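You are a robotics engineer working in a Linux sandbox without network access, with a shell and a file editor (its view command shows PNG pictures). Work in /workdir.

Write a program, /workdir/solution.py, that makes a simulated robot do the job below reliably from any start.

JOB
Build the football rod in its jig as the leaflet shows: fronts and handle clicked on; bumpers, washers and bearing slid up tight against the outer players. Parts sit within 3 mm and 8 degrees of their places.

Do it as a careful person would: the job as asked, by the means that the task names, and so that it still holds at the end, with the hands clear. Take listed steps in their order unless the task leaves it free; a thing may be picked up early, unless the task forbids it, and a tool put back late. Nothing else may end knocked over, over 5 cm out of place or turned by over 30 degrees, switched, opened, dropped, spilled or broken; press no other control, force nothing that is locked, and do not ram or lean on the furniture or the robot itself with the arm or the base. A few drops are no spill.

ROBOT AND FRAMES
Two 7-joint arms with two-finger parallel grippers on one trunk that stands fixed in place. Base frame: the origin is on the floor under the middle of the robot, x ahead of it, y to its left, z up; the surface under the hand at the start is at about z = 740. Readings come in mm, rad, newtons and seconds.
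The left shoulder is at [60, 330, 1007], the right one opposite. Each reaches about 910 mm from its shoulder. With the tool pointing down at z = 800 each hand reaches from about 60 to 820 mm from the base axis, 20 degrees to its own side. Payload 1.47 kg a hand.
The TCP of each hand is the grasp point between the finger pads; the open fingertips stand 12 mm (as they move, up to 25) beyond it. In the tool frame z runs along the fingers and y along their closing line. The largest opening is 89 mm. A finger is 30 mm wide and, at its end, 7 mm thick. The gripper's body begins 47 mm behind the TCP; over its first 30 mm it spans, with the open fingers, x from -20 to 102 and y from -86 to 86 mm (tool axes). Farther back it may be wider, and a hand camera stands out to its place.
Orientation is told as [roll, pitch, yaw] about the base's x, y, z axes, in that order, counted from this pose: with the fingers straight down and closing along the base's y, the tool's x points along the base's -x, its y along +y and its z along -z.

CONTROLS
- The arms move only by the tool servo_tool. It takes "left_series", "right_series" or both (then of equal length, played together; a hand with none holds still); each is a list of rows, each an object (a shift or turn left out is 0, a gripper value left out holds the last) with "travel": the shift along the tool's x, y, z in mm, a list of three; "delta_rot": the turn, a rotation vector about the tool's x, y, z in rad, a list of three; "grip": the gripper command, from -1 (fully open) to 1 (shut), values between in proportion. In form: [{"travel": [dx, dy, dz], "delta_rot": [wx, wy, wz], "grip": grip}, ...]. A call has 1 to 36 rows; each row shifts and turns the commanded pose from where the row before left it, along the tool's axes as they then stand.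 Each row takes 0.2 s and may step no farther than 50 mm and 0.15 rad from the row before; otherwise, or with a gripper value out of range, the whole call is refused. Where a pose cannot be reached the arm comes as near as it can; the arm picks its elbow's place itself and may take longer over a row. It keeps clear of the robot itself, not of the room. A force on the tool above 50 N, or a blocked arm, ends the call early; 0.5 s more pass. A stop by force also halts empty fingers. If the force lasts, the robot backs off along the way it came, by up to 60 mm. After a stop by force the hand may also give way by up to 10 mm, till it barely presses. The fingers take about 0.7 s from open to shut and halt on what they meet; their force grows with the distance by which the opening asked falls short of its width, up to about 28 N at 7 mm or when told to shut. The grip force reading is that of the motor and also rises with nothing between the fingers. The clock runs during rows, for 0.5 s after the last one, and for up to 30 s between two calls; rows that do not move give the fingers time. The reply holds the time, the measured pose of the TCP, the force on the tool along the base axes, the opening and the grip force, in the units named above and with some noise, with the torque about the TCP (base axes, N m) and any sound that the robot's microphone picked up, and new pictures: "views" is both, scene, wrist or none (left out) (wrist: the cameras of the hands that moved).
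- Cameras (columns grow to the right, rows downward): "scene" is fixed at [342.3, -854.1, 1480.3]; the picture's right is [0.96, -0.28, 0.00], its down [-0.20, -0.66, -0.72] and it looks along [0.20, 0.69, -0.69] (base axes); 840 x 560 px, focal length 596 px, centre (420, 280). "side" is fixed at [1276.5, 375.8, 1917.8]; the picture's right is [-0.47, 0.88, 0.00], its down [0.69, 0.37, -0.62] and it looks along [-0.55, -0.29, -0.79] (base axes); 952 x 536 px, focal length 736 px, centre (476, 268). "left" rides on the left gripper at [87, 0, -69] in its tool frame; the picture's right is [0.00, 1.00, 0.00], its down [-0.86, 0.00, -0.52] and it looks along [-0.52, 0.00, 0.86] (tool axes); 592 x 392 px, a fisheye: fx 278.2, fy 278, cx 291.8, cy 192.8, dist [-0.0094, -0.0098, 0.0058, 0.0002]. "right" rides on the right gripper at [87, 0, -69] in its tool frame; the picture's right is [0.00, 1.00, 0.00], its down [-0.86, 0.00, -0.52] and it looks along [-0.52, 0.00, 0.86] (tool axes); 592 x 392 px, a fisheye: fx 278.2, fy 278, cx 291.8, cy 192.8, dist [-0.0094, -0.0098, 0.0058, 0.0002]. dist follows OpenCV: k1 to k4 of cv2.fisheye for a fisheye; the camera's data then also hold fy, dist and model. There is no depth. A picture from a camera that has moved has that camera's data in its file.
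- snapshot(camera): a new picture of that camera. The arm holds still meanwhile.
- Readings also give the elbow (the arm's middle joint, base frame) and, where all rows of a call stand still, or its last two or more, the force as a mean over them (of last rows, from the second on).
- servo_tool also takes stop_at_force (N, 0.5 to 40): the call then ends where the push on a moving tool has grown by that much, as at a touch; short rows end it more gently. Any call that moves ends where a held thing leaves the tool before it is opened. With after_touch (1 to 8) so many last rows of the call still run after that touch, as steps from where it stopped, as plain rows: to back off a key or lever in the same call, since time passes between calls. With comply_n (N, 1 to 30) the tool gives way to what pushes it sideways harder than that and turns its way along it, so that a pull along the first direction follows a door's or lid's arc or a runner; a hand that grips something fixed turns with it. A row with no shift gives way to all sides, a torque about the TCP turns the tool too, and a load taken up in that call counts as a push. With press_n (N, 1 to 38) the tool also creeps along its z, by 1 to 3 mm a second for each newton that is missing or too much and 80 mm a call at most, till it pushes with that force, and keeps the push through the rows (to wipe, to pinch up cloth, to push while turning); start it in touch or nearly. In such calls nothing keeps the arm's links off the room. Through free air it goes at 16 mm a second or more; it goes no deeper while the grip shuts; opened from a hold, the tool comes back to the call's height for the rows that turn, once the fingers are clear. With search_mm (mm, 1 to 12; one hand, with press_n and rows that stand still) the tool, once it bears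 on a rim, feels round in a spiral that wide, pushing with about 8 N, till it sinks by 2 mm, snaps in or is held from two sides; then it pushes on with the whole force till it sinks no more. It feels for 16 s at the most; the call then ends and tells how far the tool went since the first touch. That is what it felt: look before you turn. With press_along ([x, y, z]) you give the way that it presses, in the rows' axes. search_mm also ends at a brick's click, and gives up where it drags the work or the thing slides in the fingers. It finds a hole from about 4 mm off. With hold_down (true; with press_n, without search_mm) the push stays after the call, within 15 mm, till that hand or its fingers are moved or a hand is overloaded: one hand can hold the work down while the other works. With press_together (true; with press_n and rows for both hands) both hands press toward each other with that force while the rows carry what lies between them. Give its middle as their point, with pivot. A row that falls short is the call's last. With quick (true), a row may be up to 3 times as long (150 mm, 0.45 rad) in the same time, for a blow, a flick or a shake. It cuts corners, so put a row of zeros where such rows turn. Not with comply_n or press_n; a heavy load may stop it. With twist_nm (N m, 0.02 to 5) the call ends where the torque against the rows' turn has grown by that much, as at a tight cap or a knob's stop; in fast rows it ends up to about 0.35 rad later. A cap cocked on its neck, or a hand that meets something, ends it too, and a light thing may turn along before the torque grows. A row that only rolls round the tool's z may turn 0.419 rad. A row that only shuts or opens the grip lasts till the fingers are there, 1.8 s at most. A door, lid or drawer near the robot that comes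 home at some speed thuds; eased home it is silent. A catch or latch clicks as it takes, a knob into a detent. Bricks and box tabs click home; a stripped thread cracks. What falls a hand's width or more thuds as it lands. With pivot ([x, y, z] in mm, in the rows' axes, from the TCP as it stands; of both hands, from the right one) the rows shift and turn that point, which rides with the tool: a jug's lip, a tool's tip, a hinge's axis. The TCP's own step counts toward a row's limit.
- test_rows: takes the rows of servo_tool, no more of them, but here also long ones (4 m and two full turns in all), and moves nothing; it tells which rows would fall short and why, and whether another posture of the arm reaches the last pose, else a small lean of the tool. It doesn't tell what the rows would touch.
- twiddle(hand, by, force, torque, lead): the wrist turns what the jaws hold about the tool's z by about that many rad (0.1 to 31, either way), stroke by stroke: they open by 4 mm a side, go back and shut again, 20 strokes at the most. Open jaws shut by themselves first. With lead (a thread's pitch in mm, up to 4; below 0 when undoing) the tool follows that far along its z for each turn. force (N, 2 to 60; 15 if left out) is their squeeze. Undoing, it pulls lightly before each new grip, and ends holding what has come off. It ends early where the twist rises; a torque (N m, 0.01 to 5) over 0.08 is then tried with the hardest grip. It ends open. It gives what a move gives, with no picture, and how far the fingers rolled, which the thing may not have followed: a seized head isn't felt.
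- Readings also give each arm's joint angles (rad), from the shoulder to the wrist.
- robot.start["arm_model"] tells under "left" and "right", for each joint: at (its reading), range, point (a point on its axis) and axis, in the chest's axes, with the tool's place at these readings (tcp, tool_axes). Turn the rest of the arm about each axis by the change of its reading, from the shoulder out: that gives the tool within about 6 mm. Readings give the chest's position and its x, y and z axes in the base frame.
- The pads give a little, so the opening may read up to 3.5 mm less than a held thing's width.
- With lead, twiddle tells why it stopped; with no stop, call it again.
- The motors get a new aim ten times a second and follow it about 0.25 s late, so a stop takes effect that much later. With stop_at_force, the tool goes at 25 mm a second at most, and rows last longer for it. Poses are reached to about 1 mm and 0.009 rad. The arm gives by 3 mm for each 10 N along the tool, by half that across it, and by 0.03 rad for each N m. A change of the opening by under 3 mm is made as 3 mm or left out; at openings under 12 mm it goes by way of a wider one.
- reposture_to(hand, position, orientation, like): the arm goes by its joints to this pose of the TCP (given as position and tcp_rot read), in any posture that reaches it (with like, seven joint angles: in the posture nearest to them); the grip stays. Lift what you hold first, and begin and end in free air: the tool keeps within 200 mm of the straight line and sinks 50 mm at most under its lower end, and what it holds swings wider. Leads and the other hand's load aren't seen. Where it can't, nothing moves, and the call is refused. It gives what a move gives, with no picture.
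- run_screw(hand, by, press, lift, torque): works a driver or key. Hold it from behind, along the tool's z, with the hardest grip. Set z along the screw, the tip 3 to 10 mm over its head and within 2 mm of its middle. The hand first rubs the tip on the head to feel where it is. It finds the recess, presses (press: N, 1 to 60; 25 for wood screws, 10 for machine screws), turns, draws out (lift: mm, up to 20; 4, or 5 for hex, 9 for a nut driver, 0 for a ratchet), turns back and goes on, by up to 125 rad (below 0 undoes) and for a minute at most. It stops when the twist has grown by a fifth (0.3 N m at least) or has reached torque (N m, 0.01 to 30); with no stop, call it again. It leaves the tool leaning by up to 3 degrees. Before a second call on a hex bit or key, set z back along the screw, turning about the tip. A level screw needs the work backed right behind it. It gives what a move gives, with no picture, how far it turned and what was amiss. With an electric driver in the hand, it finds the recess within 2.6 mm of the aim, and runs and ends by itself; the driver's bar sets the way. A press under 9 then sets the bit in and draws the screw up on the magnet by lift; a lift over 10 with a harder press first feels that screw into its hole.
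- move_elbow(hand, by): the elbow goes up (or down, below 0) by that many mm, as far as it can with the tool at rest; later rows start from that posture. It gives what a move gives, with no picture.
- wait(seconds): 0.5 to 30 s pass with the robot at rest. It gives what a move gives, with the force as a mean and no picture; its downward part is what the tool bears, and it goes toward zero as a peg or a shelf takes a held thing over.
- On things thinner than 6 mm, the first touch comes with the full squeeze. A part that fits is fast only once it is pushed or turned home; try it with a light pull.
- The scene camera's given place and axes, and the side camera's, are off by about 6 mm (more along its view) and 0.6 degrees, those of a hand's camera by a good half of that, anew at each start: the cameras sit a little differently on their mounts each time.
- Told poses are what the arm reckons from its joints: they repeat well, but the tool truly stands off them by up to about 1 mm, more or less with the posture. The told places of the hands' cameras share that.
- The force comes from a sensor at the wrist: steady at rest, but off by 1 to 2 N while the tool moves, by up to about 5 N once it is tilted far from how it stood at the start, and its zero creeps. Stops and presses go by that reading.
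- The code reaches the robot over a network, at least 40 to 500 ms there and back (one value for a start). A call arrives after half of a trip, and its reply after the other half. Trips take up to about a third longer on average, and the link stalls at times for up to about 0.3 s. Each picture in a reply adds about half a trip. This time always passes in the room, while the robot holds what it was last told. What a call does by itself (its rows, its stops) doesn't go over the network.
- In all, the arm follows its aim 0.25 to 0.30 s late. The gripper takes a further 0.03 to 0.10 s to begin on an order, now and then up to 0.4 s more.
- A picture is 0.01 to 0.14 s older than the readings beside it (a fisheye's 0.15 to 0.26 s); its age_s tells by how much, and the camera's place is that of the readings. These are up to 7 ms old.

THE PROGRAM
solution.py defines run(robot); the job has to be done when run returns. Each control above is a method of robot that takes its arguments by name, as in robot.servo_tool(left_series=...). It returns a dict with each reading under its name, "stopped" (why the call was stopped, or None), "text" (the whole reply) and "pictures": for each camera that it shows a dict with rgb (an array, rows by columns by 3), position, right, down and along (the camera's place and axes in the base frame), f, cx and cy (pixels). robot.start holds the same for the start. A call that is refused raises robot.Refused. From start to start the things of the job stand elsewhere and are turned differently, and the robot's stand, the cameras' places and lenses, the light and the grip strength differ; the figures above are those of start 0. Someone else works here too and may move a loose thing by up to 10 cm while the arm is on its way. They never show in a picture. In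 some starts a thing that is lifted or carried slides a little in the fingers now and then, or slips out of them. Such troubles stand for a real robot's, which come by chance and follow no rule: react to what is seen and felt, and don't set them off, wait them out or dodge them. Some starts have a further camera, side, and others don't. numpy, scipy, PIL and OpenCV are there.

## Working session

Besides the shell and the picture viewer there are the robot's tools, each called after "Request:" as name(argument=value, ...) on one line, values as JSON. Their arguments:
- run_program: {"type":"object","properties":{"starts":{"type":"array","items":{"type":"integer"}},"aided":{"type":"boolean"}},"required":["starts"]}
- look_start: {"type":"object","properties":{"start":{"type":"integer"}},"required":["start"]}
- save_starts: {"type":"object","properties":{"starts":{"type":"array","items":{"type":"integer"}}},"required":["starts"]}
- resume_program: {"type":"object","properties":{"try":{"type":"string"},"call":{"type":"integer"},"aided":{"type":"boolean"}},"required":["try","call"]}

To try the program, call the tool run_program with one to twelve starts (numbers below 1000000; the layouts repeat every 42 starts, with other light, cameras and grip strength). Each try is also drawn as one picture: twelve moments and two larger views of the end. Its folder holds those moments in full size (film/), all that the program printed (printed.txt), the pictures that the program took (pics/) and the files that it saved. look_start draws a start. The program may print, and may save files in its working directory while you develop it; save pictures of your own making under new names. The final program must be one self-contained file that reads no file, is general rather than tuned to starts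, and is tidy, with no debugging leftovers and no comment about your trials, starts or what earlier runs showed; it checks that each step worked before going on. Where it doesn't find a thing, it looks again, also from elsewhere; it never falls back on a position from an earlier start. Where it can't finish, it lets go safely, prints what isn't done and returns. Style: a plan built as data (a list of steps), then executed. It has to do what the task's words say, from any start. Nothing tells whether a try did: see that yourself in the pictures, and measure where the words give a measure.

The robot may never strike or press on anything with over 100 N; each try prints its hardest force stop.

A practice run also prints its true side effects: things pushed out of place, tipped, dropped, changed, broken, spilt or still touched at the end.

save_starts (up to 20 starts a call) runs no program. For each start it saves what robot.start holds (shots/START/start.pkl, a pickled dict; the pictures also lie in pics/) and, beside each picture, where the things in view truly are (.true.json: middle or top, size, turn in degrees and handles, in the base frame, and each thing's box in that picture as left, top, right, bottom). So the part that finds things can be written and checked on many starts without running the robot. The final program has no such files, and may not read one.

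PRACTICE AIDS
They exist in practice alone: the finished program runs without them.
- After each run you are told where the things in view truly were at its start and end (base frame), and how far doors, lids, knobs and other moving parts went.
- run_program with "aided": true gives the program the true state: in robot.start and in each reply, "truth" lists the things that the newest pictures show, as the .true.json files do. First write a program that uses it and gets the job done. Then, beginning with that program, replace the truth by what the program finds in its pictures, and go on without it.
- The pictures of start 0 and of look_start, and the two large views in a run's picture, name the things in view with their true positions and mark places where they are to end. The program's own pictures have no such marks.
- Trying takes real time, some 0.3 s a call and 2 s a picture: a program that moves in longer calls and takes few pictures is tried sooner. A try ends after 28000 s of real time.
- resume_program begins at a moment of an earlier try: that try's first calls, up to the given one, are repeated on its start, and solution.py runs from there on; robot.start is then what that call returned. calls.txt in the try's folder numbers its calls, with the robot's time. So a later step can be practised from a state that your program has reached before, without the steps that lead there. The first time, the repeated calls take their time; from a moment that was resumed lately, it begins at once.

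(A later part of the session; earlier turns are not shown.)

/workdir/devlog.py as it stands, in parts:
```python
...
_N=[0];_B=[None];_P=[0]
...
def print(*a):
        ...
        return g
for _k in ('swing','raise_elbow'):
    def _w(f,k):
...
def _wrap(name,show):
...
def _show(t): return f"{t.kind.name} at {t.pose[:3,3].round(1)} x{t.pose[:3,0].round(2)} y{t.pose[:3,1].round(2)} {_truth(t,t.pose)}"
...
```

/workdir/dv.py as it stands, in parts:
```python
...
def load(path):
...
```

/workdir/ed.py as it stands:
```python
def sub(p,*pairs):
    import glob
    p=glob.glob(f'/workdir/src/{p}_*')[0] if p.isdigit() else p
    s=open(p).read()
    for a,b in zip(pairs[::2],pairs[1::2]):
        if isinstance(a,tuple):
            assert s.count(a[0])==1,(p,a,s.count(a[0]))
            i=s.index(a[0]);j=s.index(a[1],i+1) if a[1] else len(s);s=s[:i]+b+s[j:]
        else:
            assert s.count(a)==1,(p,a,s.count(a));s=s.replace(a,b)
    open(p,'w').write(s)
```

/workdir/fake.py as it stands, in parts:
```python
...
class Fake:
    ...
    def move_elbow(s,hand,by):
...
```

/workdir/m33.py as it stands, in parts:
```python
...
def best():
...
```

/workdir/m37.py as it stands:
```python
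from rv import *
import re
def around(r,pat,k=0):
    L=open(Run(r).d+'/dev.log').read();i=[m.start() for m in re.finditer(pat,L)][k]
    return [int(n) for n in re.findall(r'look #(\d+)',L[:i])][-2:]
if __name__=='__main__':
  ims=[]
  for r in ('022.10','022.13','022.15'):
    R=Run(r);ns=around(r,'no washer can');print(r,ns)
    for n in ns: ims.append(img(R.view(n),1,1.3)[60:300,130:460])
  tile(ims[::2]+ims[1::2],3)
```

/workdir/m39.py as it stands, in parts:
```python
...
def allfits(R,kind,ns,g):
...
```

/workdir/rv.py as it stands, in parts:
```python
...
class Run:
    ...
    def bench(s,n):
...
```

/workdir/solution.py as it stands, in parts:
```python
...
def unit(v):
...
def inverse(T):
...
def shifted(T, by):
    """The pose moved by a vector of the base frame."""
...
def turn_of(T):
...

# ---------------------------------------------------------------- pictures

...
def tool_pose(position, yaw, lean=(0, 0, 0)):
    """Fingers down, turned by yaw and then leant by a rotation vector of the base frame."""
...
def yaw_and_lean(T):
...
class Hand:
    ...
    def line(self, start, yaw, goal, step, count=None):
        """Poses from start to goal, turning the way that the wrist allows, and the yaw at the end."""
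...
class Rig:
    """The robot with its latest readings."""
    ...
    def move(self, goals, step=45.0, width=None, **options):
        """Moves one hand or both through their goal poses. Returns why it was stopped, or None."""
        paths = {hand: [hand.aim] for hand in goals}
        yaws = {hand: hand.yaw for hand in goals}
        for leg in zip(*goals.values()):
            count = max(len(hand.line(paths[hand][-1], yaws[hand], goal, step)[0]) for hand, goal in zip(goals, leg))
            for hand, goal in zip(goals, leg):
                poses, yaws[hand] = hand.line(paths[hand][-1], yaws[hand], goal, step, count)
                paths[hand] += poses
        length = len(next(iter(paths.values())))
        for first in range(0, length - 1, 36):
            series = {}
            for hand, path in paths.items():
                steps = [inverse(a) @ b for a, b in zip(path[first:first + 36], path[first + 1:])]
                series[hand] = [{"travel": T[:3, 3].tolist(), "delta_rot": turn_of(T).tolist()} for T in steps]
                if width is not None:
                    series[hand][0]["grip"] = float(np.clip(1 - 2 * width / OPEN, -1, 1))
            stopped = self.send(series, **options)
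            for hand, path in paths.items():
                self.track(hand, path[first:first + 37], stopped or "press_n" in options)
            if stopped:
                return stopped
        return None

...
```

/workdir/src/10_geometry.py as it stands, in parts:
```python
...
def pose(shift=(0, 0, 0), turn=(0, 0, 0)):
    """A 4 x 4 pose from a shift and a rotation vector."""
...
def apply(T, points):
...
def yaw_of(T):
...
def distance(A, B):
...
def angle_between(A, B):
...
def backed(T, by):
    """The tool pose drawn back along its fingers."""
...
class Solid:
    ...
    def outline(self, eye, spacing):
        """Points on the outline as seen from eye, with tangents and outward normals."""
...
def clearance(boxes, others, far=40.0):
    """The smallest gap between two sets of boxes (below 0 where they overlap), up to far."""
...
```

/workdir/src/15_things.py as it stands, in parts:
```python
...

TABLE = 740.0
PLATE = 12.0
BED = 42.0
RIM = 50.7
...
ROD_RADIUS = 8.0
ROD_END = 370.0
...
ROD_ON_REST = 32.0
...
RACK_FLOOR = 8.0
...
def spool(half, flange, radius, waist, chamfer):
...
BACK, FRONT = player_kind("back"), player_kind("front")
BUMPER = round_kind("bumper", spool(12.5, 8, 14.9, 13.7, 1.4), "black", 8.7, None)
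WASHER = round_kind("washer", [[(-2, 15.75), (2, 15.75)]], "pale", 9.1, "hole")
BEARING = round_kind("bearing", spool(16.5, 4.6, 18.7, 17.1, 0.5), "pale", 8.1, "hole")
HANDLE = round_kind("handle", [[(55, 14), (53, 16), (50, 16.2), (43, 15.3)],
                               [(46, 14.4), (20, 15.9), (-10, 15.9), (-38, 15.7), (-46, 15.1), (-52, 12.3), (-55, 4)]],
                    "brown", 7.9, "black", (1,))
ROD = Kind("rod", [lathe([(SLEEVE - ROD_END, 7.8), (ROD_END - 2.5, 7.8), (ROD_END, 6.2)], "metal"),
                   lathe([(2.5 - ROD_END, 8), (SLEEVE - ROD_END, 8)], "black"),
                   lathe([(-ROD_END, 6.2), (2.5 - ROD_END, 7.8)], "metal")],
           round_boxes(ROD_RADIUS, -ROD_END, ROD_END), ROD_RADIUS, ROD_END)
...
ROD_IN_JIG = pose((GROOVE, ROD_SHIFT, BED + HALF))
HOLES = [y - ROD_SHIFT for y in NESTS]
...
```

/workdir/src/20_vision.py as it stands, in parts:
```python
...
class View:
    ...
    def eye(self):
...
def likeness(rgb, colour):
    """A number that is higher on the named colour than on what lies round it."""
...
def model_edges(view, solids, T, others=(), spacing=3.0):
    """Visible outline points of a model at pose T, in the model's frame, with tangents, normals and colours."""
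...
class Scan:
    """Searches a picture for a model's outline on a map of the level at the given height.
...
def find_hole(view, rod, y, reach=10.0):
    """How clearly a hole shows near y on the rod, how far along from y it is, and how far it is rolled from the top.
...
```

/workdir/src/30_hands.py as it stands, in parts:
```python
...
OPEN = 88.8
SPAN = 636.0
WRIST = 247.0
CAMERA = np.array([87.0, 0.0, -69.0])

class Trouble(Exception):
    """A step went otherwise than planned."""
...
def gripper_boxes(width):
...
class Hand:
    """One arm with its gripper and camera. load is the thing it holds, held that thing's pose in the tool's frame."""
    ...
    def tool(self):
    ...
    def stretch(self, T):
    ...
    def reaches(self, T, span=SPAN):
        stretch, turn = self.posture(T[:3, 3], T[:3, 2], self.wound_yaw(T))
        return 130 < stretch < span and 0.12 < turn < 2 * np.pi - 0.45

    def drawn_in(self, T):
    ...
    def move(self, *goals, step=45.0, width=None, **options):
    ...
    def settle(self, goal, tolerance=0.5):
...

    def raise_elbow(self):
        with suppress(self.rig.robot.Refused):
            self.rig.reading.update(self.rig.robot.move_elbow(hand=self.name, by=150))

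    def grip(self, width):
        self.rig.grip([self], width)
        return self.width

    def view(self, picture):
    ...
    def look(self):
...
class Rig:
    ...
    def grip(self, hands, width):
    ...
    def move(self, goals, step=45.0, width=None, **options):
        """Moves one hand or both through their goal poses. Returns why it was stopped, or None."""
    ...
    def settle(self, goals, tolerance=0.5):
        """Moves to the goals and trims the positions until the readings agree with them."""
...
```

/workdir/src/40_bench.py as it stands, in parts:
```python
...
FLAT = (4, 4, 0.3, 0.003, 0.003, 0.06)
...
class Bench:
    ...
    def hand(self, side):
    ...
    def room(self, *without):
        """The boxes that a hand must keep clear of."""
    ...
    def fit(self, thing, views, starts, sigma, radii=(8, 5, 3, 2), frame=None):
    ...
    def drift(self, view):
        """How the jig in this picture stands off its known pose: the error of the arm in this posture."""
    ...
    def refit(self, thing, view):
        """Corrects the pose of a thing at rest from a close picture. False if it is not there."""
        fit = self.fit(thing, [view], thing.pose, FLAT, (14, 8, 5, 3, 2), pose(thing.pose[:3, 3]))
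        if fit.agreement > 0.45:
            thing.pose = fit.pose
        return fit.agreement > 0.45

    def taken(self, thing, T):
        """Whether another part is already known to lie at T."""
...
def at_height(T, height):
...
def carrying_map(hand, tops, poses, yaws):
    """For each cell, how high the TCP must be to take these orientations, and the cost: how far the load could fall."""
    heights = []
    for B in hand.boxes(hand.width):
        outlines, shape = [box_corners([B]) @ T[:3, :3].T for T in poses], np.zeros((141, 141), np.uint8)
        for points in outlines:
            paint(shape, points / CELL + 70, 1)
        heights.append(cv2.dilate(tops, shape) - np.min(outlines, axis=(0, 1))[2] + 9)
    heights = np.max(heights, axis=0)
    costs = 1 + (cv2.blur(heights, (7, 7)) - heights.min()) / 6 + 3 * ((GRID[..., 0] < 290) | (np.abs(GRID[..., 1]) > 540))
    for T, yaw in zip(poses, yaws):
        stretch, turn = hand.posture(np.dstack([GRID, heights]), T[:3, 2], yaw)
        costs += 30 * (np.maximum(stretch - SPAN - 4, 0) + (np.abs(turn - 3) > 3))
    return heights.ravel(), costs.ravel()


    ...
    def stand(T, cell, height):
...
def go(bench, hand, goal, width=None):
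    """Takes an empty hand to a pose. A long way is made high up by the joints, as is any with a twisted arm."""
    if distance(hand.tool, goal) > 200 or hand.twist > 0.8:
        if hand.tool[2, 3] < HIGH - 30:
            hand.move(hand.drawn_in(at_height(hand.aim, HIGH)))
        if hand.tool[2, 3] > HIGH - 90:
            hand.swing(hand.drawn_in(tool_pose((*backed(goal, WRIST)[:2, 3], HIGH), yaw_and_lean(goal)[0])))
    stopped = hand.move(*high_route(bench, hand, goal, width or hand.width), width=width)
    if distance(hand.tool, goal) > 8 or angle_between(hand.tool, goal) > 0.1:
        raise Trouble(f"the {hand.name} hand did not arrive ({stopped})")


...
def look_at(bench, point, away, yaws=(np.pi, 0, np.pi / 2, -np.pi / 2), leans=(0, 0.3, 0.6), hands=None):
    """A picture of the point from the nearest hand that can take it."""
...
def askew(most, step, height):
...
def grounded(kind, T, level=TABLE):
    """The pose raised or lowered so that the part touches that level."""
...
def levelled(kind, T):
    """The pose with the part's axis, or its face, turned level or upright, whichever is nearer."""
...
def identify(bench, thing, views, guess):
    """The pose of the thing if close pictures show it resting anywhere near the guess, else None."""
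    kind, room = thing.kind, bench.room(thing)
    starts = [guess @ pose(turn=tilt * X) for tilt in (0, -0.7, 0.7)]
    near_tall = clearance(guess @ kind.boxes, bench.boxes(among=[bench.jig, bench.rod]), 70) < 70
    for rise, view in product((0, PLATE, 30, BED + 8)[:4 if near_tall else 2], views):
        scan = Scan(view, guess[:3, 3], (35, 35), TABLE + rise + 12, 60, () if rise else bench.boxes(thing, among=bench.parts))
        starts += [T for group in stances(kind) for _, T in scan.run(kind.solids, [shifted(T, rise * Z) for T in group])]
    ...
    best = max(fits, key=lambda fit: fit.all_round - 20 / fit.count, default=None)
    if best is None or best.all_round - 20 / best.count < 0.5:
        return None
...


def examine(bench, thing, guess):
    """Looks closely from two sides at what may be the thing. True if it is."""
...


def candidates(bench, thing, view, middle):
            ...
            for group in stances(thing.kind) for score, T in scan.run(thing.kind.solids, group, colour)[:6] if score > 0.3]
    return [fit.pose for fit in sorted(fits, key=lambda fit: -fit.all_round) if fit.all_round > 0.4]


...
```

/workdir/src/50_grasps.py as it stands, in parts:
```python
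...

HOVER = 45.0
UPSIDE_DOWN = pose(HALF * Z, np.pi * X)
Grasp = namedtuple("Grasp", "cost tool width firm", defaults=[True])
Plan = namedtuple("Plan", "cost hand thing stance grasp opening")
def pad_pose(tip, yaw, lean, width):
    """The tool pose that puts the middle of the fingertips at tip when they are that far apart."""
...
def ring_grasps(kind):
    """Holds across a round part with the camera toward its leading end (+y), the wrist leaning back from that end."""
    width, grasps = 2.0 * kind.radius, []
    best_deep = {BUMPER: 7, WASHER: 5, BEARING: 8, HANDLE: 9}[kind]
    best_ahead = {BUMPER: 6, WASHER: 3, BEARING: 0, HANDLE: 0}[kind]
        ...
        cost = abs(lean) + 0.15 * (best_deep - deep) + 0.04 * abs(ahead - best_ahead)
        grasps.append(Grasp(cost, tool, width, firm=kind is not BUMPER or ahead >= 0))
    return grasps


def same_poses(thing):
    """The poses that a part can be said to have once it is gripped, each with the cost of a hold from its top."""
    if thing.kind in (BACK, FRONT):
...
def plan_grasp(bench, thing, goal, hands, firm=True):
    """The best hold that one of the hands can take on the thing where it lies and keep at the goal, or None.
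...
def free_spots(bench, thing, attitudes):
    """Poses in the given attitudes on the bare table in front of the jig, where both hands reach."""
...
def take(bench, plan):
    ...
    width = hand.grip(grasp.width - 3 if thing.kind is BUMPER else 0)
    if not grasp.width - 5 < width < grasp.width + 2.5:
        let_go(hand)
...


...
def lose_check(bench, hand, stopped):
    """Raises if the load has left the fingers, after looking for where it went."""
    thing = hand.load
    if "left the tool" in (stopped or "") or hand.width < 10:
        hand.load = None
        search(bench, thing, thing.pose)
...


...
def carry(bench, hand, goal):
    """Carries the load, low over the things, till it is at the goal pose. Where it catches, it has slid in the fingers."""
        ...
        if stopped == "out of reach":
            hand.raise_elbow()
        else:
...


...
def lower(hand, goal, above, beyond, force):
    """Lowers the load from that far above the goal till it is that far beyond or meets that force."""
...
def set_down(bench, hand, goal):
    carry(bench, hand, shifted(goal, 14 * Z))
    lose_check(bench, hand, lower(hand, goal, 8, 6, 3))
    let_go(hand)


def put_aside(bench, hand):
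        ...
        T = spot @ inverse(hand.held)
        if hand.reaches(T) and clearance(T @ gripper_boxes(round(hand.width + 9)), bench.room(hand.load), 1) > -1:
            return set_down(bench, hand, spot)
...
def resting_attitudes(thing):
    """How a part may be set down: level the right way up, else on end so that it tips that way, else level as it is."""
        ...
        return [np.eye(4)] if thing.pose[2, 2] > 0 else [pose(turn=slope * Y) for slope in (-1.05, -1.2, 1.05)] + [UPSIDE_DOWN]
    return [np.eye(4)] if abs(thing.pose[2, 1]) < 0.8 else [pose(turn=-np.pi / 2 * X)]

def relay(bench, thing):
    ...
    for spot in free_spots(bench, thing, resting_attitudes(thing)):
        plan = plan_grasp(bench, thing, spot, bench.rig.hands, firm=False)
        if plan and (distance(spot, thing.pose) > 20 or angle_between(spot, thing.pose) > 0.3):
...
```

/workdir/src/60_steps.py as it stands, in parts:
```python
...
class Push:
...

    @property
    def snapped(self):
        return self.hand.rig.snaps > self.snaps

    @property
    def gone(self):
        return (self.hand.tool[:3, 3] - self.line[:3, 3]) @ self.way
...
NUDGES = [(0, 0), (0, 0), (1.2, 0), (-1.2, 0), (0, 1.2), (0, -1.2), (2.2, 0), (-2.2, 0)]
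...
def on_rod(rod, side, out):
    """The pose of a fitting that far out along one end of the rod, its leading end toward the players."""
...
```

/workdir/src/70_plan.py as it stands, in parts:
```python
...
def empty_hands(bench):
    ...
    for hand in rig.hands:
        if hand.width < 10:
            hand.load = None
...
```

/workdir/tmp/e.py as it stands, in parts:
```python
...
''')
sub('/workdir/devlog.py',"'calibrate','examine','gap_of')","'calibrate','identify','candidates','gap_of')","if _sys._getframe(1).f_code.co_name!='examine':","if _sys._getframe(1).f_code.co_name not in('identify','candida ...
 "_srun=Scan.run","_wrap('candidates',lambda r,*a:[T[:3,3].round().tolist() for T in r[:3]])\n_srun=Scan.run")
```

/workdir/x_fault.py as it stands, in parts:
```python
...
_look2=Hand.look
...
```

```bash
cd /workdir && cat > e3.py <<'E'
from ed import sub
sub('15','''spool(12.5, 8, 14.9, 13.7, 1.4), "black"''','''spool(12.5, 8, 14.9, 13.7, 1.4), "rubber"''')
sub('20',('def membership(','def model_edges('),
'''def membership(rgb, colour):
    """1 on what is brown, dark grey rubber or else pale (light grey or white), and 0 on other colours."""
    r, g, b = np.moveaxis(rgb, -1, 0)
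    total = r + g + b + 25
    red, yellow = (r - g) / total, (g - b) / total
    if colour == "brown":
        limits = [(red - 0.035) / 0.03, (0.2 - red) / 0.04, (red - yellow + 0.03) / 0.03]
    elif colour == "rubber":
        limits = [(0.09 - np.abs(red + yellow)) / 0.04, (120 - total) / 30]
    else:
        limits = 2 * [(0.17 - np.abs(red + yellow - 0.03)) / 0.06, (total - 60) / 50]
    return np.clip(limits, 0, 1).prod(0)


def contrast(inside, outside, colour):
    """How much an edge looks like the border of that colour.

    Glossy and pale things, and holes in them, may be lighter or darker than what is round them, and so may rubber in the shade."""
    if colour not in ("metal", "brown", "pale", "hole", "rubber"):
        return likeness(inside, colour) - likeness(outside, colour)
    change = np.hypot(contrast(inside, outside, "light"), contrast(inside, outside, "warm"))
    if colour == "metal":
        return change
    change = np.minimum(1.6 * change, 1) * membership(outside if colour == "hole" else inside, colour)
    return np.maximum(change, contrast(inside, outside, "black")) if colour == "rubber" else change


''')
sub('40',"fit.count > 40 and abs(clearance(fit.pose @ kind.boxes, room, 7)) < 7 and","fit.count > 40 and -15 < clearance(fit.pose @ kind.boxes, room, 7) < 7 and")
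E
python e3.py; cat > m42.py <<'E'
from m39 import *
import re
from multiprocessing import Pool
def job(a):
    r,kname,ns=a;R=Run(r);kind={k.name:k for k in (BUMPER,WASHER,BEARING,HANDLE,BACK,FRONT)}[kname]
    v=R.view(ns[0]);g=pose(v.eye+170*v.tool[:3,:3]@np.array([-.34,0,.94]))
    b,th,vs,F,T=allfits(R,kind,ns,g)
    F=[f for f in F if f.count>40 and -15<clearance(f.pose@kind.boxes,b.room(th),7)<7 and not b.taken(th,f.pose)]
    if not F: return None
    f=max(F,key=lambda f:f.all_round-20/f.count);c=apply(f.pose,(0,0,7 if kind in(BACK,FRONT) else 0))
    d=min([np.linalg.norm(c-t['centre']) for n in ns for t in R.p['truth'][n] or [] if t['name'].endswith(kname)]+[999])
    return round(f.all_round-20/f.count,2),round(d),r,ns[0]
def pairs(kname,runs,most=14):
    out=[]
    for r in runs:
        L=open(Run(r).d+'/dev.log').read()
        for part in L.split('FAULT ')[1:]:
            if part.startswith(kname):
                part=part.split('STEP')[0];out+=[(r,kname,(int(a),int(b))) for a,b in re.findall(r'look #(\d+) [^\n]*\n(?:    [^\n]*\n)*  look #(\d+) [^\n]*\n  examine',part)][:most]
    return out
if __name__=='__main__':
    for k in sys.argv[1:]:
        res=sorted(x for x in Pool(2).map(job,pairs(k,[f'022.{s}' for s in (10,11,13,14,15,16,17,18)],10)) if x)
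        print(k,'true',[x for x in res if x[1]<12][:7],len([x for x in res if x[1]<12]));print('   false',[x for x in res if x[1]>=12][-6:],flush=True)
E
time python m42.py bumper bearing | sed "s/np.float64//g; s/'//g"
```

```text
bumper true [((0.41), 8, 022.18, 247), ((0.61), 2, 022.18, 275), ((0.67), 1, 022.16, 257), ((0.74), 1, 022.17, 225), ((0.75), 0, 022.15, 292), ((0.75), 1, 022.13, 236), ((0.75), 2, 022.18, 243)] 12
   false [((0.16), 722, 022.13, 323), ((0.18), 573, 022.18, 307), ((0.2), 38, 022.18, 255), ((0.21), 797, 022.13, 331), ((0.23), 20, 022.13, 244), ((0.25), 16, 022.13, 260)]
bearing true [((0.53), 5, 022.18, 851), ((0.64), 1, 022.10, 446), ((0.66), 1, 022.16, 480), ((0.74), 3, 022.15, 533), ((0.76), 3, 022.14, 466), ((0.8), 2, 022.13, 664), ((0.8), 3, 022.14, 458)] 7
   false [((0.26), 116, 022.14, 508), ((0.27), 109, 022.13, 686), ((0.29), 124, 022.13, 682), ((0.3), 37, 022.13, 693), ((0.31), 115, 022.14, 462), ((0.32), 14, 022.13, 668)]
real	2m11.709s
user	3m55.257s
sys	0m8.987s
```

```bash
cd /workdir && cat > m43.py <<'E'
from rv import *
import re
b=Run('022.11').bench(328);D=[]
for d in sorted(glob.glob('runs/02[12]_*')):
    p=pickle.load(open(d+'/dev.pkl','rb'));L=open(d+'/dev.log').read()
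    bad={int(m[1]):m[2] for m in re.finditer(r"#(\d+) [^\n]*as far as the arm can: [^(]*\(row \d+: ([^\"']*)",L)};last=-9
    for n,h,T,j,e in p['joints']:
        H=b.hand(1 if h=='left' else -1);s=H.stretch(T);D.append((s,j[3]))
        if n in bad and n-last>12: print(d[5:],n,h[0],T[:3,3].round(),T[:3,2].round(1),'st',round(s),np.round(j,1),bad[n][:28])
        if n in bad: last=n
D=np.array(D)
for a in range(100,340,30):
    m=(D[:,0]>a)&(D[:,0]<a+30)
    if m.any(): print(a,m.sum(),D[m,1].min().round(2),D[m,1].max().round(2),end=' | ')
print(pickle.load(open('shots/0/start.pkl','rb'))['arm_model']['left']['range'])
E
python m43.py
```

```text
021_start8 611 l [ 172. -187.  881.] [ 0.  0. -1.] st 469 [ 0.6  0.4  0.8  1.9 -0.4  1.   1.4] the arm would meet the other
021_start8 665 l [ 172. -187.  884.] [ 0.  0. -1.] st 470 [ 0.6  0.4  0.8  1.9 -0.4  1.   1.3] the arm would meet the other
021_start8 801 l [ 169. -184.  880.] [ 0.  0. -1.] st 466 [ 0.6  0.4  0.8  1.9 -0.4  1.   1.4] the arm would meet the other
021_start8 848 l [ 171. -183.  884.] [ 0. -0. -1.] st 465 [ 0.6  0.4  0.8  1.9 -0.3  1.   1.3] the arm would meet the other
021_start8 987 l [ 178. -198.  883.] [-0.  0. -1.] st 482 [ 0.7  0.4  0.8  1.9 -0.4  1.   1.3] the arm would meet the other
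021_start8 1006 r [160. 250. 877.] [-0.  0. -1.] st 526 [ 0.8  0.6  0.7  1.6 -0.4  1.1  1.5] the arm would meet the other
021_start8 1036 l [ 172. -186.  883.] [ 0. -0. -1.] st 469 [ 0.6  0.4  0.8  1.9 -0.3  1.   1.4] the arm would meet the other
021_start8 1146 r [162. 254. 871.] [ 0. -0. -1.] st 529 [ 0.9  0.6  0.7  1.6 -0.4  1.1  1.5] the arm would meet the other
021_start8 1182 l [ 171. -184.  884.] [ 0.  0. -1.] st 467 [ 0.6  0.4  0.8  1.9 -0.3  1.   1.3] the arm would meet the other
021_start8 1300 r [162. 252. 872.] [-0. -0. -1.] st 528 [ 0.8  0.6  0.7  1.6 -0.4  1.1  1.5] the arm would meet the other
021_start8 1338 l [ 176. -194.  883.] [ 0.  0. -1.] st 477 [ 0.6  0.4  0.8  1.9 -0.4  1.   1.4] the arm would meet the other
021_start8 1449 r [151. 333. 979.] [-0.  0. -1.] st 632 [ 1.4  0.8 -0.   0.9  0.   1.5  1.4] the arm would meet the other
021_start8 1487 l [ 171. -185.  880.] [-0.  0. -1.] st 469 [ 0.6  0.4  0.8  1.9 -0.4  1.   1.3] the arm would meet the other
021_start8 1541 r [156. 175. 977.] [ 0. -0. -1.] st 490 [ 1.4  0.1  0.   1.8 -0.   1.2  1.4] the arm would meet the other
021_start8 1587 r [159. 247. 874.] [-0. -0. -1.] st 522 [ 0.8  0.6  0.7  1.7 -0.4  1.1  1.5] the arm would meet the other
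021_start8 1615 l [ 172. -188.  881.] [-0.  0. -1.] st 471 [ 0.6  0.4  0.8  1.9 -0.3  1.   1.3] the arm would meet the other
022_start10 152 l [ 541. -199.  835.] [-0.  0. -1.] st 649 [ 0.8  1.3  0.2  0.4 -0.2  1.5  0.9] the arm is stretched
022_start11 334 l [370. 240. 796.] [ 0.6 -0.1 -0.8] st 128 [-0.7 -0.5  1.4  2.9  2.6  0.2 -3. ] the arm would meet the robot
022_start13 457 l [ 184. -321.  963.] [ 0. -0. -1.] st 610 [ 1.4  0.7  0.   1.1 -0.   1.3  1.4] the arm would meet the other
022_start13 822 r [190. 209. 881.] [ 0. -0. -1.] st 494 [ 0.7  0.5  0.7  1.8 -0.4  1.   1.3] the arm would meet the other
022_start13 890 l [ 172. -203.  889.] [ 0.  -0.2 -1. ] st 427 [ 0.6  0.3  0.8  2.1 -0.3  0.6  1.2] the arm would meet the other
022_start14 577 r [183. 206. 883.] [ 0. -0. -1.] st 489 [-0.9 -0.6  2.1  1.8  0.6  1.1  0.7] the arm would meet the other
022_start14 602 l [ 186. -206.  884.] [-0. -0. -1.] st 490 [ 0.7  0.4  0.7  1.8 -0.4  1.   1.3] the arm would meet the other
022_start14 665 l [ 156. -339.  978.] [ 0.  0. -1.] st 639 [ 1.4  0.9 -0.   0.8  0.   1.5  1.4] the arm would meet the other
022_start17 532 l [ 198. -331.  973.] [-0. -0. -1.] st 636 [ 1.3  0.8  0.1  0.8 -0.   1.5 -1. ] the arm would meet the other
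022_start17 608 r [165. 283. 875.] [ 0.   0.3 -1. ] st 490 [ 0.8  0.5  0.6  1.8 -0.5  0.7  1.6] the arm would meet the other
022_start17 658 l [ 158. -339.  976.] [ 0. -0. -1.] st 637 [ 1.4  0.8 -0.   0.8  0.   1.5  1.4] the arm would meet the other
022_start17 696 l [ 198. -333.  969.] [ 0. -0. -1.] st 635 [ 1.4  0.8  0.   0.8 -0.   1.5 -1. ] the arm would meet the other
022_start17 777 r [166. 284. 877.] [ 0.   0.3 -1. ] st 491 [ 0.8  0.5  0.6  1.8 -0.5  0.7  1.6] the arm would meet the other
022_start17 874 l [ 156. -340.  976.] [-0.  0. -1.] st 638 [ 1.6  0.9 -0.4  0.8  0.3  1.5  1.3] the arm would meet the other
022_start17 912 l [ 200. -332.  968.] [ 0.  0. -1.] st 636 [ 1.3  0.8  0.   0.8 -0.   1.5 -1. ] the arm would meet the other
022_start17 1005 r [165. 282. 877.] [ 0.   0.3 -1. ] st 489 [ 0.8  0.5  0.6  1.8 -0.5  0.7  1.6] the arm would meet the other
022_start17 1061 l [ 158. -338.  975.] [-0.  0. -1.] st 638 [ 1.4  0.8 -0.   0.8  0.   1.5  1.4] the arm would meet the other
022_start17 1097 l [ 199. -331.  971.] [-0. -0. -1.] st 636 [ 1.3  0.8  0.   0.8 -0.   1.5 -1. ] the arm would meet the other
022_start18 566 l [ 192. -355.  865.] [ 0.1 -0.3 -1. ] st 565 [ 1.   0.8  0.5  1.4 -0.4  0.8  1.4] the arm would meet the other
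100 4 2.84 2.86 | 130 149 2.84 3.16 | 160 14 2.96 3.07 | 190 28 2.86 2.95 | 220 35 2.7 2.87 | 250 146 2.44 2.77 | 280 143 2.34 2.66 | 310 375 2.44 2.56 | [[-3.05433, 3.05433], [-2.02458, 2.05949], [-3.05433, 3.05433], [-0.05236, 3.15905], [-3.05433, 3.05433], [-1.65806, 3.10669], [-3.05433, 3.05433]]
```

```bash
cd /workdir && cat src/10*.py src/15*.py src/20*.py src/30*.py > solution.py && cat >> solution.py <<'E'

def run(robot):
    robot.start['arm_model']={'left':{'point':[[60,330,0]]},'right':{'point':[[60,-330,0]]}}
    robot.start['pictures']={k:{'rgb':np.full((8,8,3),99)} for k in('left','right')}
    rig=Rig(robot);h=rig.left;T=h.tool;yaw,lean=yaw_and_lean(T)
    out=unit((T[:3,3]-h.shoulder)*(1,1,0));side=np.cross(Z,out)
    for name,G in dict(up=shifted(T,150*Z),out=shifted(T,100*out),outup=shifted(T,100*out+100*Z),left=shifted(T,100*side),right=shifted(T,-100*side),
        leftup=shifted(T,100*side+100*Z),unlean=tool_pose(T[:3,3]+20*Z,yaw),unleanout=tool_pose(T[:3,3]+60*Z+60*out,yaw),yawback=tool_pose(T[:3,3],yaw+.8,lean)).items():
        P=[T]+h.line(T,yaw,G,20)[0];rows=[inverse(a)@b for a,b in zip(P,P[1:])]
        r=robot.test_rows(left_series=[{"travel":S[:3,3].tolist(),"delta_rot":turn_of(S).tolist()} for S in rows])
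        print(name,len(rows),r['text'][:130].replace('\n',' '))
    for by in (-60,150):
        try:
            r=robot.move_elbow(hand='left',by=by);print(by,r['left_joint angles'],r['left_elbow'])
        except robot.Refused as e: print(by,str(e)[:100])
E
```

```text
(no output)
```

Request:
resume_program(try="022_start11", call=344, aided=true)

```text
start 11: the program ran to its end; ended at 645 s after 11 calls; force stops 0; side effects: none; picture: runs/023_start11/film.png
truly, at the start (base frame, mm): player back middle [444.0, -352.0, 747.0], turned -140.0 degrees; player back middle [647.0, -390.0, 747.0], turned 131.0 degrees; player back middle [338.0, -140.0, 747.0], turned 46.0 degrees; football rod middle [724.0, -17.0, 772.0], turned -179.0 degrees; rod washer middle [655.0, 163.0, 764.0], turned -178.0 degrees; rod bumper middle [656.0, 113.0, 763.0], turned -178.0 degrees; rod bumper middle [658.0, 48.0, 763.0], turned -178.0 degrees; rod washer middle [659.0, -2.0, 764.0], turned -178.0 degrees; rod bearing middle [661.0, -57.0, 767.0], turned -178.0 degrees; player front middle [722.0, 274.0, 747.0], turned 94.0 degrees; player front middle [510.0, 367.0, 747.0], turned -134.0 degrees; player front middle [647.0, 419.0, 747.0], turned 69.0 degrees; rod handle middle [664.0, -172.0, 764.0], turned -178.0 degrees; fittings rack middle [659.0, -27.0, 749.0], turned -88.0 degrees
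truly, at the end (base frame, mm): player back middle [532.0, 35.0, 789.0], turned -90.0 degrees; player back middle [532.0, -150.0, 789.0], turned -90.0 degrees; player back middle [532.0, 220.0, 789.0], turned -90.0 degrees; football rod middle [546.0, -76.0, 796.0], turned -180.0 degrees; rod washer middle [655.0, 163.0, 764.0], turned -179.0 degrees; rod bumper middle [390.0, 242.0, 754.0], turned 32.0 degrees; rod bumper middle [545.0, 250.0, 795.0], turned -180.0 degrees; rod washer middle [659.0, -2.0, 764.0], turned -179.0 degrees; rod bearing middle [661.0, -57.0, 767.0], turned -179.0 degrees; player front middle [532.0, 220.0, 803.0], turned -89.0 degrees; player front middle [532.0, -150.0, 803.0], turned -90.0 degrees; player front middle [532.0, 35.0, 803.0], turned -90.0 degrees; rod handle middle [664.0, -172.0, 764.0], turned -179.0 degrees; fittings rack middle [659.0, -27.0, 749.0], turned -89.0 degrees; rod rest middle [724.0, -17.0, 756.0], turned -89.0 degrees
up 8 left hand would fall short: row 1, 2, 3, 4, 5, 6, 7, 8 (row 1: the arm would meet the robot's body; short by 19.0 mm and 0.0 rad; 
out 5 every row is in reach
outup 8 every row is in reach
left 5 left hand would fall short: row 1, 2, 3, 4, 5 (row 1: the arm would meet the robot's body; short by 20.0 mm and 0.0 rad; another p
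right 5 every row is in reach
leftup 8 left hand would fall short: row 1, 2, 3, 4, 5, 6, 7, 8 (row 1: the arm would meet the robot's body; short by 18.0 mm and 0.0 rad; 
unlean 5 every row is in reach
unleanout 5 every row is in reach
yawback 7 every row is in reach
-60 [-0.86, -0.593, 1.611, 2.883, 2.606, 0.347, -2.882] [-8.0, 170.0, 1248.9]
150 [-0.874, -0.513, 1.571, 2.864, 2.681, 0.305, -3.039] [8.2, 186.1, 1261.9]
```

```bash
cd /workdir && cat > e3.py <<'E'
from ed import sub
sub('30',('    def raise_elbow(','    def grip(self, width)'),
'''    def ease_arm(self):
        """Helps an arm that has fallen short of its goal: the elbow goes up, and a folded arm also out."""
        with suppress(self.rig.robot.Refused):
            self.rig.reading.update(self.rig.robot.move_elbow(hand=self.name, by=150))
        if self.stretch(self.tool) < FOLDED:
            self.move(shifted(self.aim, 70 * Z + 55 * unit((self.tool[:3, 3] - self.shoulder) * (1, 1, 0))), step=20)

''',
'SPAN = 636.0\n','SPAN = 636.0\nFOLDED = 260.0\n',
'''        return 130 < stretch < span and 0.12 < turn < 2 * np.pi - 0.45
''','''        from_other_arm = np.linalg.norm(T[:2, 3] - self.shoulder[:2] * (1, -1))
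        return 165 < stretch < span and 0.12 < turn < 2 * np.pi - 0.45 and from_other_arm > 280
''',
'''    @property
    def grip_force(self):''','''    @property
    def shut(self):
        return self.width < 2

    @property
    def grip_force(self):''')
sub('40',
'''        costs += 30 * (np.maximum(stretch - SPAN - 4, 0) + (np.abs(turn - 3) > 3))
''','''        costs += 30 * (np.maximum(stretch - SPAN - 4, 0) + (np.abs(turn - 3) > 3)) + 0.08 * np.maximum(FOLDED - stretch, 0)
''',
'''angle_between(hand.tool, goal) > 0.1:
''','''angle_between(hand.tool, goal) > 0.1:
        hand.ease_arm()
''',
'''        fit = self.fit(thing, [view], thing.pose, FLAT, (14, 8, 5, 3, 2), pose(thing.pose[:3, 3]))
''','''        fit = max((self.fit(thing, [view], thing.pose, FLAT, radii, pose(thing.pose[:3, 3])) for radii in ((14, 8, 5, 3, 2), (4, 3, 2, 2))),
                  key=lambda fit: fit.agreement)
''',
('    if best is None or best.all_round','def examine('),
'''    if best is None or best.all_round - 20 / best.count < 0.45:
        return None
    flat = levelled(kind, best.pose)
    for level in (TABLE, TABLE + RACK_FLOOR, TABLE + PLATE):
        T = grounded(kind, flat, level)
        if distance(T, flat) < 4 and angle_between(T, best.pose) < 0.2 and -3 < clearance(T @ kind.boxes, room, 2) < 1:
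            fit = bench.fit(thing, views, T, FLAT, (4, 3, 2), pose(T[:3, 3]))
            if fit.all_round > best.all_round - 0.15:
                return fit.pose
    return max(best.pose, grounded(kind, best.pose), key=lambda T: T[2, 3])


''',
"if fit.all_round > 0.4]","if fit.all_round > 0.4 and fit.pose[0, 3] > TABLE_EDGE]")
sub('15','TABLE = 740.0\n','TABLE = 740.0\nTABLE_EDGE = 195.0\n')
sub('50',
'''    """Holds across a round part with the camera toward its leading end (+y), the wrist leaning back from that end."""''',
'''    """Holds across a round part with the camera toward its leading end (+y), the wrist leaning back from that end.

    A ring that is hemmed in can also be lifted by its end faces."""''',
'''firm=kind is not BUMPER or ahead >= 0))
''','''firm=kind is not BUMPER or ahead >= 0))
    if kind is not HANDLE:
        length = 2.0 * kind.half_length
        grasps += [Grasp(1 + 0.03 * abs(aside) - 0.04 * deep, pad_pose((aside, 0, -deep), 0, (0, 0, 0), length), length, firm=False)
                   for aside, deep in product((0, -8, 8), (2, -5))]
''',
"if not grasp.width - 5 < width < grasp.width + 2.5:","if hand.shut or not grasp.width - 5 < width < grasp.width + 2.5:",
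'''or hand.width < 10:
        hand.load = None''','''or hand.shut:
        hand.load = None''',
"hand.raise_elbow()","hand.ease_arm()",
"plan = plan_grasp(bench, thing, spot, bench.rig.hands, firm=False)","plan = plan_grasp(bench, thing, shifted(spot, DROP * Z), bench.rig.hands, firm=False)",
"HOVER = 45.0\n","HOVER = 45.0\nDROP = 8.0  # how far a part may fall when it is set down with the fingertips beyond it\n",
'''    carry(bench, hand, shifted(goal, 14 * Z))
    lose_check(bench, hand, lower(hand, goal, 8, 6, 3))''','''    carry(bench, hand, shifted(goal, (DROP + 10) * Z))
    lose_check(bench, hand, lower(hand, goal, DROP + 4, 6, 3))''',
"clearance(T @ gripper_boxes(round(hand.width + 9)), bench.room(hand.load), 1) > -1:","clearance(T @ gripper_boxes(round(hand.width + 9)), bench.room(hand.load), 1) > -DROP:",
'''    return [np.eye(4)] if abs(thing.pose[2, 1]) < 0.8 else [pose(turn=-np.pi / 2 * X)]''',
'''    return [np.eye(4)] if abs(thing.pose[2, 1]) < 0.8 else [pose(turn=-slope * X) for slope in (np.pi / 2, 1.15)]''')
sub('70','if hand.width < 10:','if hand.shut:')
sub('devlog.py',"('swing','raise_elbow')","('swing','ease_arm')")
E
python e3.py; cat > m44.py <<'E'
from m37 import *
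import dv2
def setup(r,ns,kind,g):
    R=Run(r);b=R.bench(ns[1]);th=[t for t in b.parts if t.kind is kind and t.pose is None][0];vs=[R.view(n) for n in ns]
    for t in b.parts: t.loose=t.pose is None or t.pose[2,3]<778
    th.pose=identify(b,th,vs,pose(g));return R,b,th,vs
def show(p): return p and f"{p.hand.name} cost {p.cost:.2f} w={p.grasp.width} at {(p.stance@p.grasp.tool)[:3,3].round()} z{(p.stance@p.grasp.tool)[:3,2].round(1)}"
if __name__=='__main__':
  for r,ns,kind,g in [('022.10',(364,366),WASHER,(641,137,756)),('022.13',(599,601),WASHER,(742,-103,756)),('022.15',(471,473),WASHER,(734,-89,756)),('022.18',(243,245),BUMPER,(747,189,755)),('022.14',(458,460),BEARING,(695,-69,756))]:
    R,b,th,vs=setup(r,ns,kind,g);print(r,th.pose[:3,3].round(1),th.pose[:3,1].round(2))
    for s in (b.rack,b.rest):
        f=b.fit(s,vs,[s.pose@pose(x*X) for x in (-12,-6,0,6,12)],(5,1,0,0,0,.02),(5,3,2));print('   ',s.kind.name,round(f.agreement,2),f.count,(f.pose[:3,3]-s.pose[:3,3]).round(1),round(np.degrees(yaw_of(f.pose)-yaw_of(s.pose)),1),end='')
    print('\n   direct',show(plan_grasp(b,th,on_rod(b.rod.pose,-1,ROD_END+kind.half_length+22),[b.rig.right])))
    print('   relay',next((show(p) for spot in free_spots(b,th,resting_attitudes(th)) if (p:=plan_grasp(b,th,shifted(spot,DROP*Z),b.rig.hands,firm=False))),None))
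E
python m44.py
```

```text
022.10 [641.4 137.7 757.5] [ 0.03  0.41 -0.91]
    rack 0.28 346 [-1.   0.3 -0. ] -0.1    rest 0.69 291 [-0. -0. -0.] 0.1
   direct right cost 2.62 w=32.0 at [639. 131. 783.] z[-0.   0.6 -0.8]
   relay left cost 1.98 w=32.0 at [641. 129. 779.] z[ 0.  -0.1 -1. ]
022.13 [ 741.6 -102.3  755.8] [-0.15  0.99 -0.01]
    rack 0.65 424 [ 1.6  0.7 -0. ] -0.2    rest 0.63 578 [ 2.7 -0.   0. ] -0.0
   direct None
   relay right cost 1.89 w=4.0 at [ 746. -101.  779.] z[ 0.1  0.  -1. ]
022.15 [734.  -89.1 755.7] [ 0.  1. -0.]
    rack 0.46 436 [ 2.2  0.8 -0. ] -0.3    rest 0.64 693 [ 0.4 -0.8  0. ] -0.4
   direct None
   relay right cost 1.69 w=4.0 at [739. -89. 779.] z[ 0.1 -0.  -1. ]
022.18 [746.2 189.1 754.8] [ 0.22  0.98 -0.  ]
    rack 0.46 300 [ 1.2  0.1 -0. ] 0.2    rest 0.5 517 [ 1.5 -0.   0. ] 0.8
   direct None
   relay left cost 1.48 w=25.0 at [754. 187. 778.] z[-0. -0. -1.]
022.14 [692.8 -68.4 757.5] [-0.03  0.05 -1.  ]
    rack 0.63 624 [ 0.5  0.  -0. ] -0.1    rest 0.54 723 [9.7 0.  0. ] 1.5
   direct right cost 2.17 w=38.0 at [690. -67. 773.] z[ 0.2 -0.1 -1. ]
   relay right cost 2.17 w=38.0 at [690. -67. 773.] z[ 0.2 -0.1 -1. ]
```

```bash
cd /workdir && cat > e3.py <<'E'
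from ed import sub
sub('40',
'''        thing.pose = identify(bench, thing, views, guess)
''','''        for stand in (bench.rack, bench.rest):
            fit = bench.fit(stand, views, [stand.pose @ pose(x * X) for x in (-12, -6, 0, 6, 12)], (5, 1, 0, 0, 0, 0.02), (5, 3, 2))
            if fit.agreement > 0.5 and fit.count > 250 and distance(fit.pose, stand.pose) > 3:
                stand.pose = fit.pose
        thing.pose = identify(bench, thing, views, guess)
''',
'''    """Looks closely from two sides at what may be the thing. True if it is."""''',
'''    """Looks closely from two sides at what may be the thing, which may have shifted a stand as it fell. True if it is."""''',
'''def find_sleeve(bench):''','''def find_strayed_rod(bench):
    """Finds the rod wherever it lies between the leaflet and the front of the jig."""
    rod, jig = bench.rod, bench.jig.pose
    views = [look_at(bench, apply(jig, (x, y, 30)), 270, [yaw], hands=[bench.hand(side)])
             for side, y in ((1, 60), (-1, -200)) for x, yaw in ((40, np.pi), (140, 0))]
    guesses = []
    for view, height in product(views[2:], TABLE + np.array([ROD_RADIUS, 32, 56])):
        scan = Scan(view, apply(jig, (90, -70, 0)), (180, 30), height, ROD_END)
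        guesses += [T for _, T in scan.run(ROD.solids[:1], askew(0.24, 0.012, height))[:3]]
    fit = bench.fit(rod, views, guesses, (5, 0, 12, 0.03, 0, 0.02), (12, 8, 5, 3, 2))
    if fit.agreement < 0.5:
        raise Trouble("the rod is not to be seen")
    rod.pose = fit.pose
    find_sleeve(bench)


def find_sleeve(bench):''')
sub('60',('def rod_holds(','# ---------------------------------------------------------------- the fittings'),
'''def rod_holds(bench, goal):
    """For both hands, tool poses in the rod's frame, each with a hole in front of its camera."""
    rod, room = bench.rod, bench.room(bench.rod)
    for high, lean in product((15, 19, 22), (0.3, 0.4, 0.2, 0.5, 0.1, 0, 0.6, 0.7, -0.2)):
        holds = {}
        for (hand, hole), behind in product(zip(bench.rig.hands, HOLES[1:]), (60, 48, 75, 90)):
            hold = backed(tool_pose((0, hole + behind * hand.side, 0), hand.side * np.pi / 2, -lean * Y), high)
            if hand not in holds and all(hand.reaches(T @ hold) and clearance(T @ hold @ gripper_boxes(28), room, 3) > 0.5
                                         for T in (rod.pose, goal)):
                holds[hand] = hold
        if len(holds) == 2:
            return holds
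    find_strayed_rod(bench)
    raise Trouble("the hands cannot take hold of the rod")


def fit_rod(bench, view, T, y, sigma):
    """Fits the rod about its point y. It starts from several places, since a reflection can pass for the outline."""
    starts = [T @ pose(across * X) for across in np.array([0, -1.2, 1.2]) * sigma[0]]
    return bench.fit(bench.rod, [view], starts, sigma, (10, 6, 3, 2)[sigma[0] < 2:], T @ pose(y * Y))


def sight_rod(bench, hand, T, sigma):
    """Looks at the rod, expected at T, before a hand: the view, the middle of its hole and its roll (nan if none shows)."""
    view, y = hand.look(), HOLES[1 if hand.side > 0 else 2]
    up = -hand.tool[:3, 2] @ T[:3, :3]
    lean = pose(turn=np.arctan2(up[0], up[2]) * Y)
    fit = fit_rod(bench, view, T @ lean, y, sigma)
    seen = fit.pose @ inverse(lean)
    score, shift, roll = find_hole(view, seen, y)
    if score < (0.38 if fit.agreement > 0.35 else 0.5):
        shift, roll = 0, np.nan
    return Sight(view, apply(seen, (0, y + shift, 0)), roll)


def hover_over_rod(bench, goal):
    """Brings both hands over the rod and corrects its pose. Returns their holds and the roll of the holes."""
    rod, holds = bench.rod, rod_holds(bench, goal)
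    for hand, hold in holds.items():
        go(bench, hand, backed(rod.pose @ hold, 40), 36)
    left, right = (sight_rod(bench, hand, rod.pose, (3, 0, 0.5, 0.002, 0, 0.01)) for hand in holds)
    along = unit(left.hole - right.hole)
    across = unit(np.cross(along, Z))
    rod.pose = pose((left.hole + right.hole) / 2 - along * np.mean(HOLES[1:]))
    rod.pose[:3, :3] = np.c_[across, along, np.cross(across, along)]
    return holds, (left.roll + right.roll) / 2


def take_rod(bench, holds):
    rig, rod = bench.rig, bench.rod
    rig.move({hand: [hand.aim] for hand in holds}, width=29)
    rig.settle({hand: backed(rod.pose @ hold, 24) for hand, hold in holds.items()}, 0.8)
    rig.move({hand: [backed(hand.aim, -24)] for hand in holds}, 8, stop_at_force=5)
    if all(distance(hand.tool, rod.pose @ hold) < 3.5 for hand, hold in holds.items()):
        rig.grip(rig.hands, 0)
        if all(11 < hand.width < 19 for hand in rig.hands):
            for hand in rig.hands:
                hand.load, hand.held = rod, inverse(hand.tool) @ rod.pose
            return
        rig.grip(rig.hands, 29)
    rig.move({hand: [backed(hand.aim, HOVER)] for hand in holds})
    find_strayed_rod(bench)
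    raise Trouble("the fingers did not get round the rod")


def move_rod(bench, poses):
    """Moves the rod through the poses with both hands, and raises if one of them has lost it."""
    rig = bench.rig
    stopped = rig.move({hand: [T @ inverse(hand.held) for T in poses] for hand in rig.hands}, 18)
    if "left the tool" in (stopped or "") or any(not 11 < hand.width < 19 for hand in rig.hands):
        raise Trouble("the rod is not in both hands")


def carry_rod(bench, goal):
    """Lifts the rod over all that is in the way and brings it over the goal."""
    height = max(TABLE + 86, bench.rod.pose[2, 3] + 20)
    move_rod(bench, [at_height(bench.rod.pose, height), at_height(goal, height), shifted(goal, 16 * Z)])


def lower_rod(bench, targets):
    """Lowers the rod till it touches. True if the hands got down to their targets."""
    rig = bench.rig
    rig.settle({hand: shifted(T, 13 * Z) for hand, T in targets.items()}, 0.5)
    rig.move({hand: [shifted(hand.aim, -15 * Z)] for hand in targets}, 2.5, stop_at_force=5)
    move_rod(bench, [])
    return all(hand.tool[2, 3] - T[2, 3] < 3 for hand, T in targets.items())


def leave_rod(bench, goal):
    rig = bench.rig
    for hand in rig.hands:
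        hand.load = None
    rig.grip(rig.hands, 30)
    rig.move({hand: [backed(hand.aim, 40)] for hand in rig.hands}, 20)
    bench.rod.pose = goal


def take_rod_holes_up(bench, goal):
    """Takes the rod with its holes near the top. A rod that has rolled is first turned on its rest, bit by bit."""
    on_rest = shifted(bench.rest.pose, ROD_ON_REST * Z)
    holds, roll = hover_over_rod(bench, goal)
    if np.isnan(roll):
        find_strayed_rod(bench)
        holds, roll = hover_over_rod(bench, goal)
    for _ in range(7):
        if abs(roll) < 0.4:
            return take_rod(bench, holds)
        turned = on_rest @ pose(turn=(-0.4 if roll > 0 else 0.4) * Y)
        take_rod(bench, hover_over_rod(bench, turned)[0])
        carry_rod(bench, turned)
        lower_rod(bench, {hand: turned @ inverse(hand.held) for hand in holds})
        leave_rod(bench, on_rest)
        holds, roll = hover_over_rod(bench, goal)
    raise Trouble("the holes of the rod do not come to the top")


def hole_misses(bench, goal, sights):
    """How far each hole that was seen is from its place on the rod at the goal."""
    if any(np.isnan(sight.roll) for sight in sights):
        raise Trouble("a hole of the rod is not where it should be")
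    return np.array([apply(bench.drift(sight.view) @ goal, y * Y) - sight.hole for sight, y in zip(sights, HOLES[1:])])


def lay_rod(bench):
    hands, goal = bench.rig.hands, bench.jig.pose @ ROD_IN_JIG
    take_rod_holes_up(bench, goal)
    carry_rod(bench, goal)
    for nudge in NUDGES:
        sights = [sight_rod(bench, hand, hand.tool @ hand.held, (0.3, 0, 1.5, 0.005, 0, 0.005)) for hand in hands]
        misses, roll = hole_misses(bench, goal, sights), np.mean([sight.roll for sight in sights])
        misses[:, 1] = misses[:, 1].mean()
        for hand, miss in zip(hands, misses):
            hand.held = inverse(shifted(hand.tool, miss)) @ goal @ pose(turn=roll * (abs(roll) > 0.06) * Y)
        if lower_rod(bench, {hand: goal @ pose((*nudge, 0)) @ inverse(hand.held) for hand in hands}):
            break
        move_rod(bench, [shifted(goal, 16 * Z)])
    else:
        raise Trouble("the rod does not go down over the pins")
    leave_rod(bench, goal)
    sights = [sight_rod(bench, hand, goal, (1, 0, 2, 0.005, 0, 0.005)) for hand in hands]
    if np.any(np.abs(hole_misses(bench, goal, sights)) > (3, 3, 5)):
        raise Trouble("the rod does not lie over the pins")
    bench.rod.loose = False


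''',
'''# ---------------------------------------------------------------- the rod

''','''# ---------------------------------------------------------------- the rod

Sight = namedtuple("Sight", "view hole roll")


''')
E
python e3.py; cat > x_rod.py <<'E'

import random as _random
_mr=move_rod;_ONCE=[1]
def move_rod(bench,poses):
    if _ONCE[0] and len(poses)==3:
        _ONCE[0]=0;rig=bench.rig;rnd=_random.Random(str(rig.left.tool.round(1)));s=rnd.uniform(.05,1)
        mid=shifted(poses[0],s*(poses[1][:3,3]-poses[0][:3,3]));_mr(bench,[poses[0],mid])
        hs=rnd.choice([rig.hands,rig.hands,[rig.left],[rig.right]]);rig.grip(hs,30);rig.grip(hs,0);print(f'FAULT rod {[h.name for h in hs]} at {mid[:3,3].round()}')
        return _mr(bench,[])
    return _mr(bench,poses)
_wrap('find_strayed_rod',lambda r,b:_show(b.rod))
_wrap('hover_over_rod',lambda r,b,g:f'roll {r[1]:.2f} {_show(b.rod)}')
_STEP=[0];_look2=Hand.look
class _Budget(BaseException): pass
def _blook(self):
    if _N[0]>420: raise SystemError('budget')
    return _look2(self)
Hand.look=_blook
E
python mkdev.py stop=10 extra=x_rod.py
```

```text
(no output)
```

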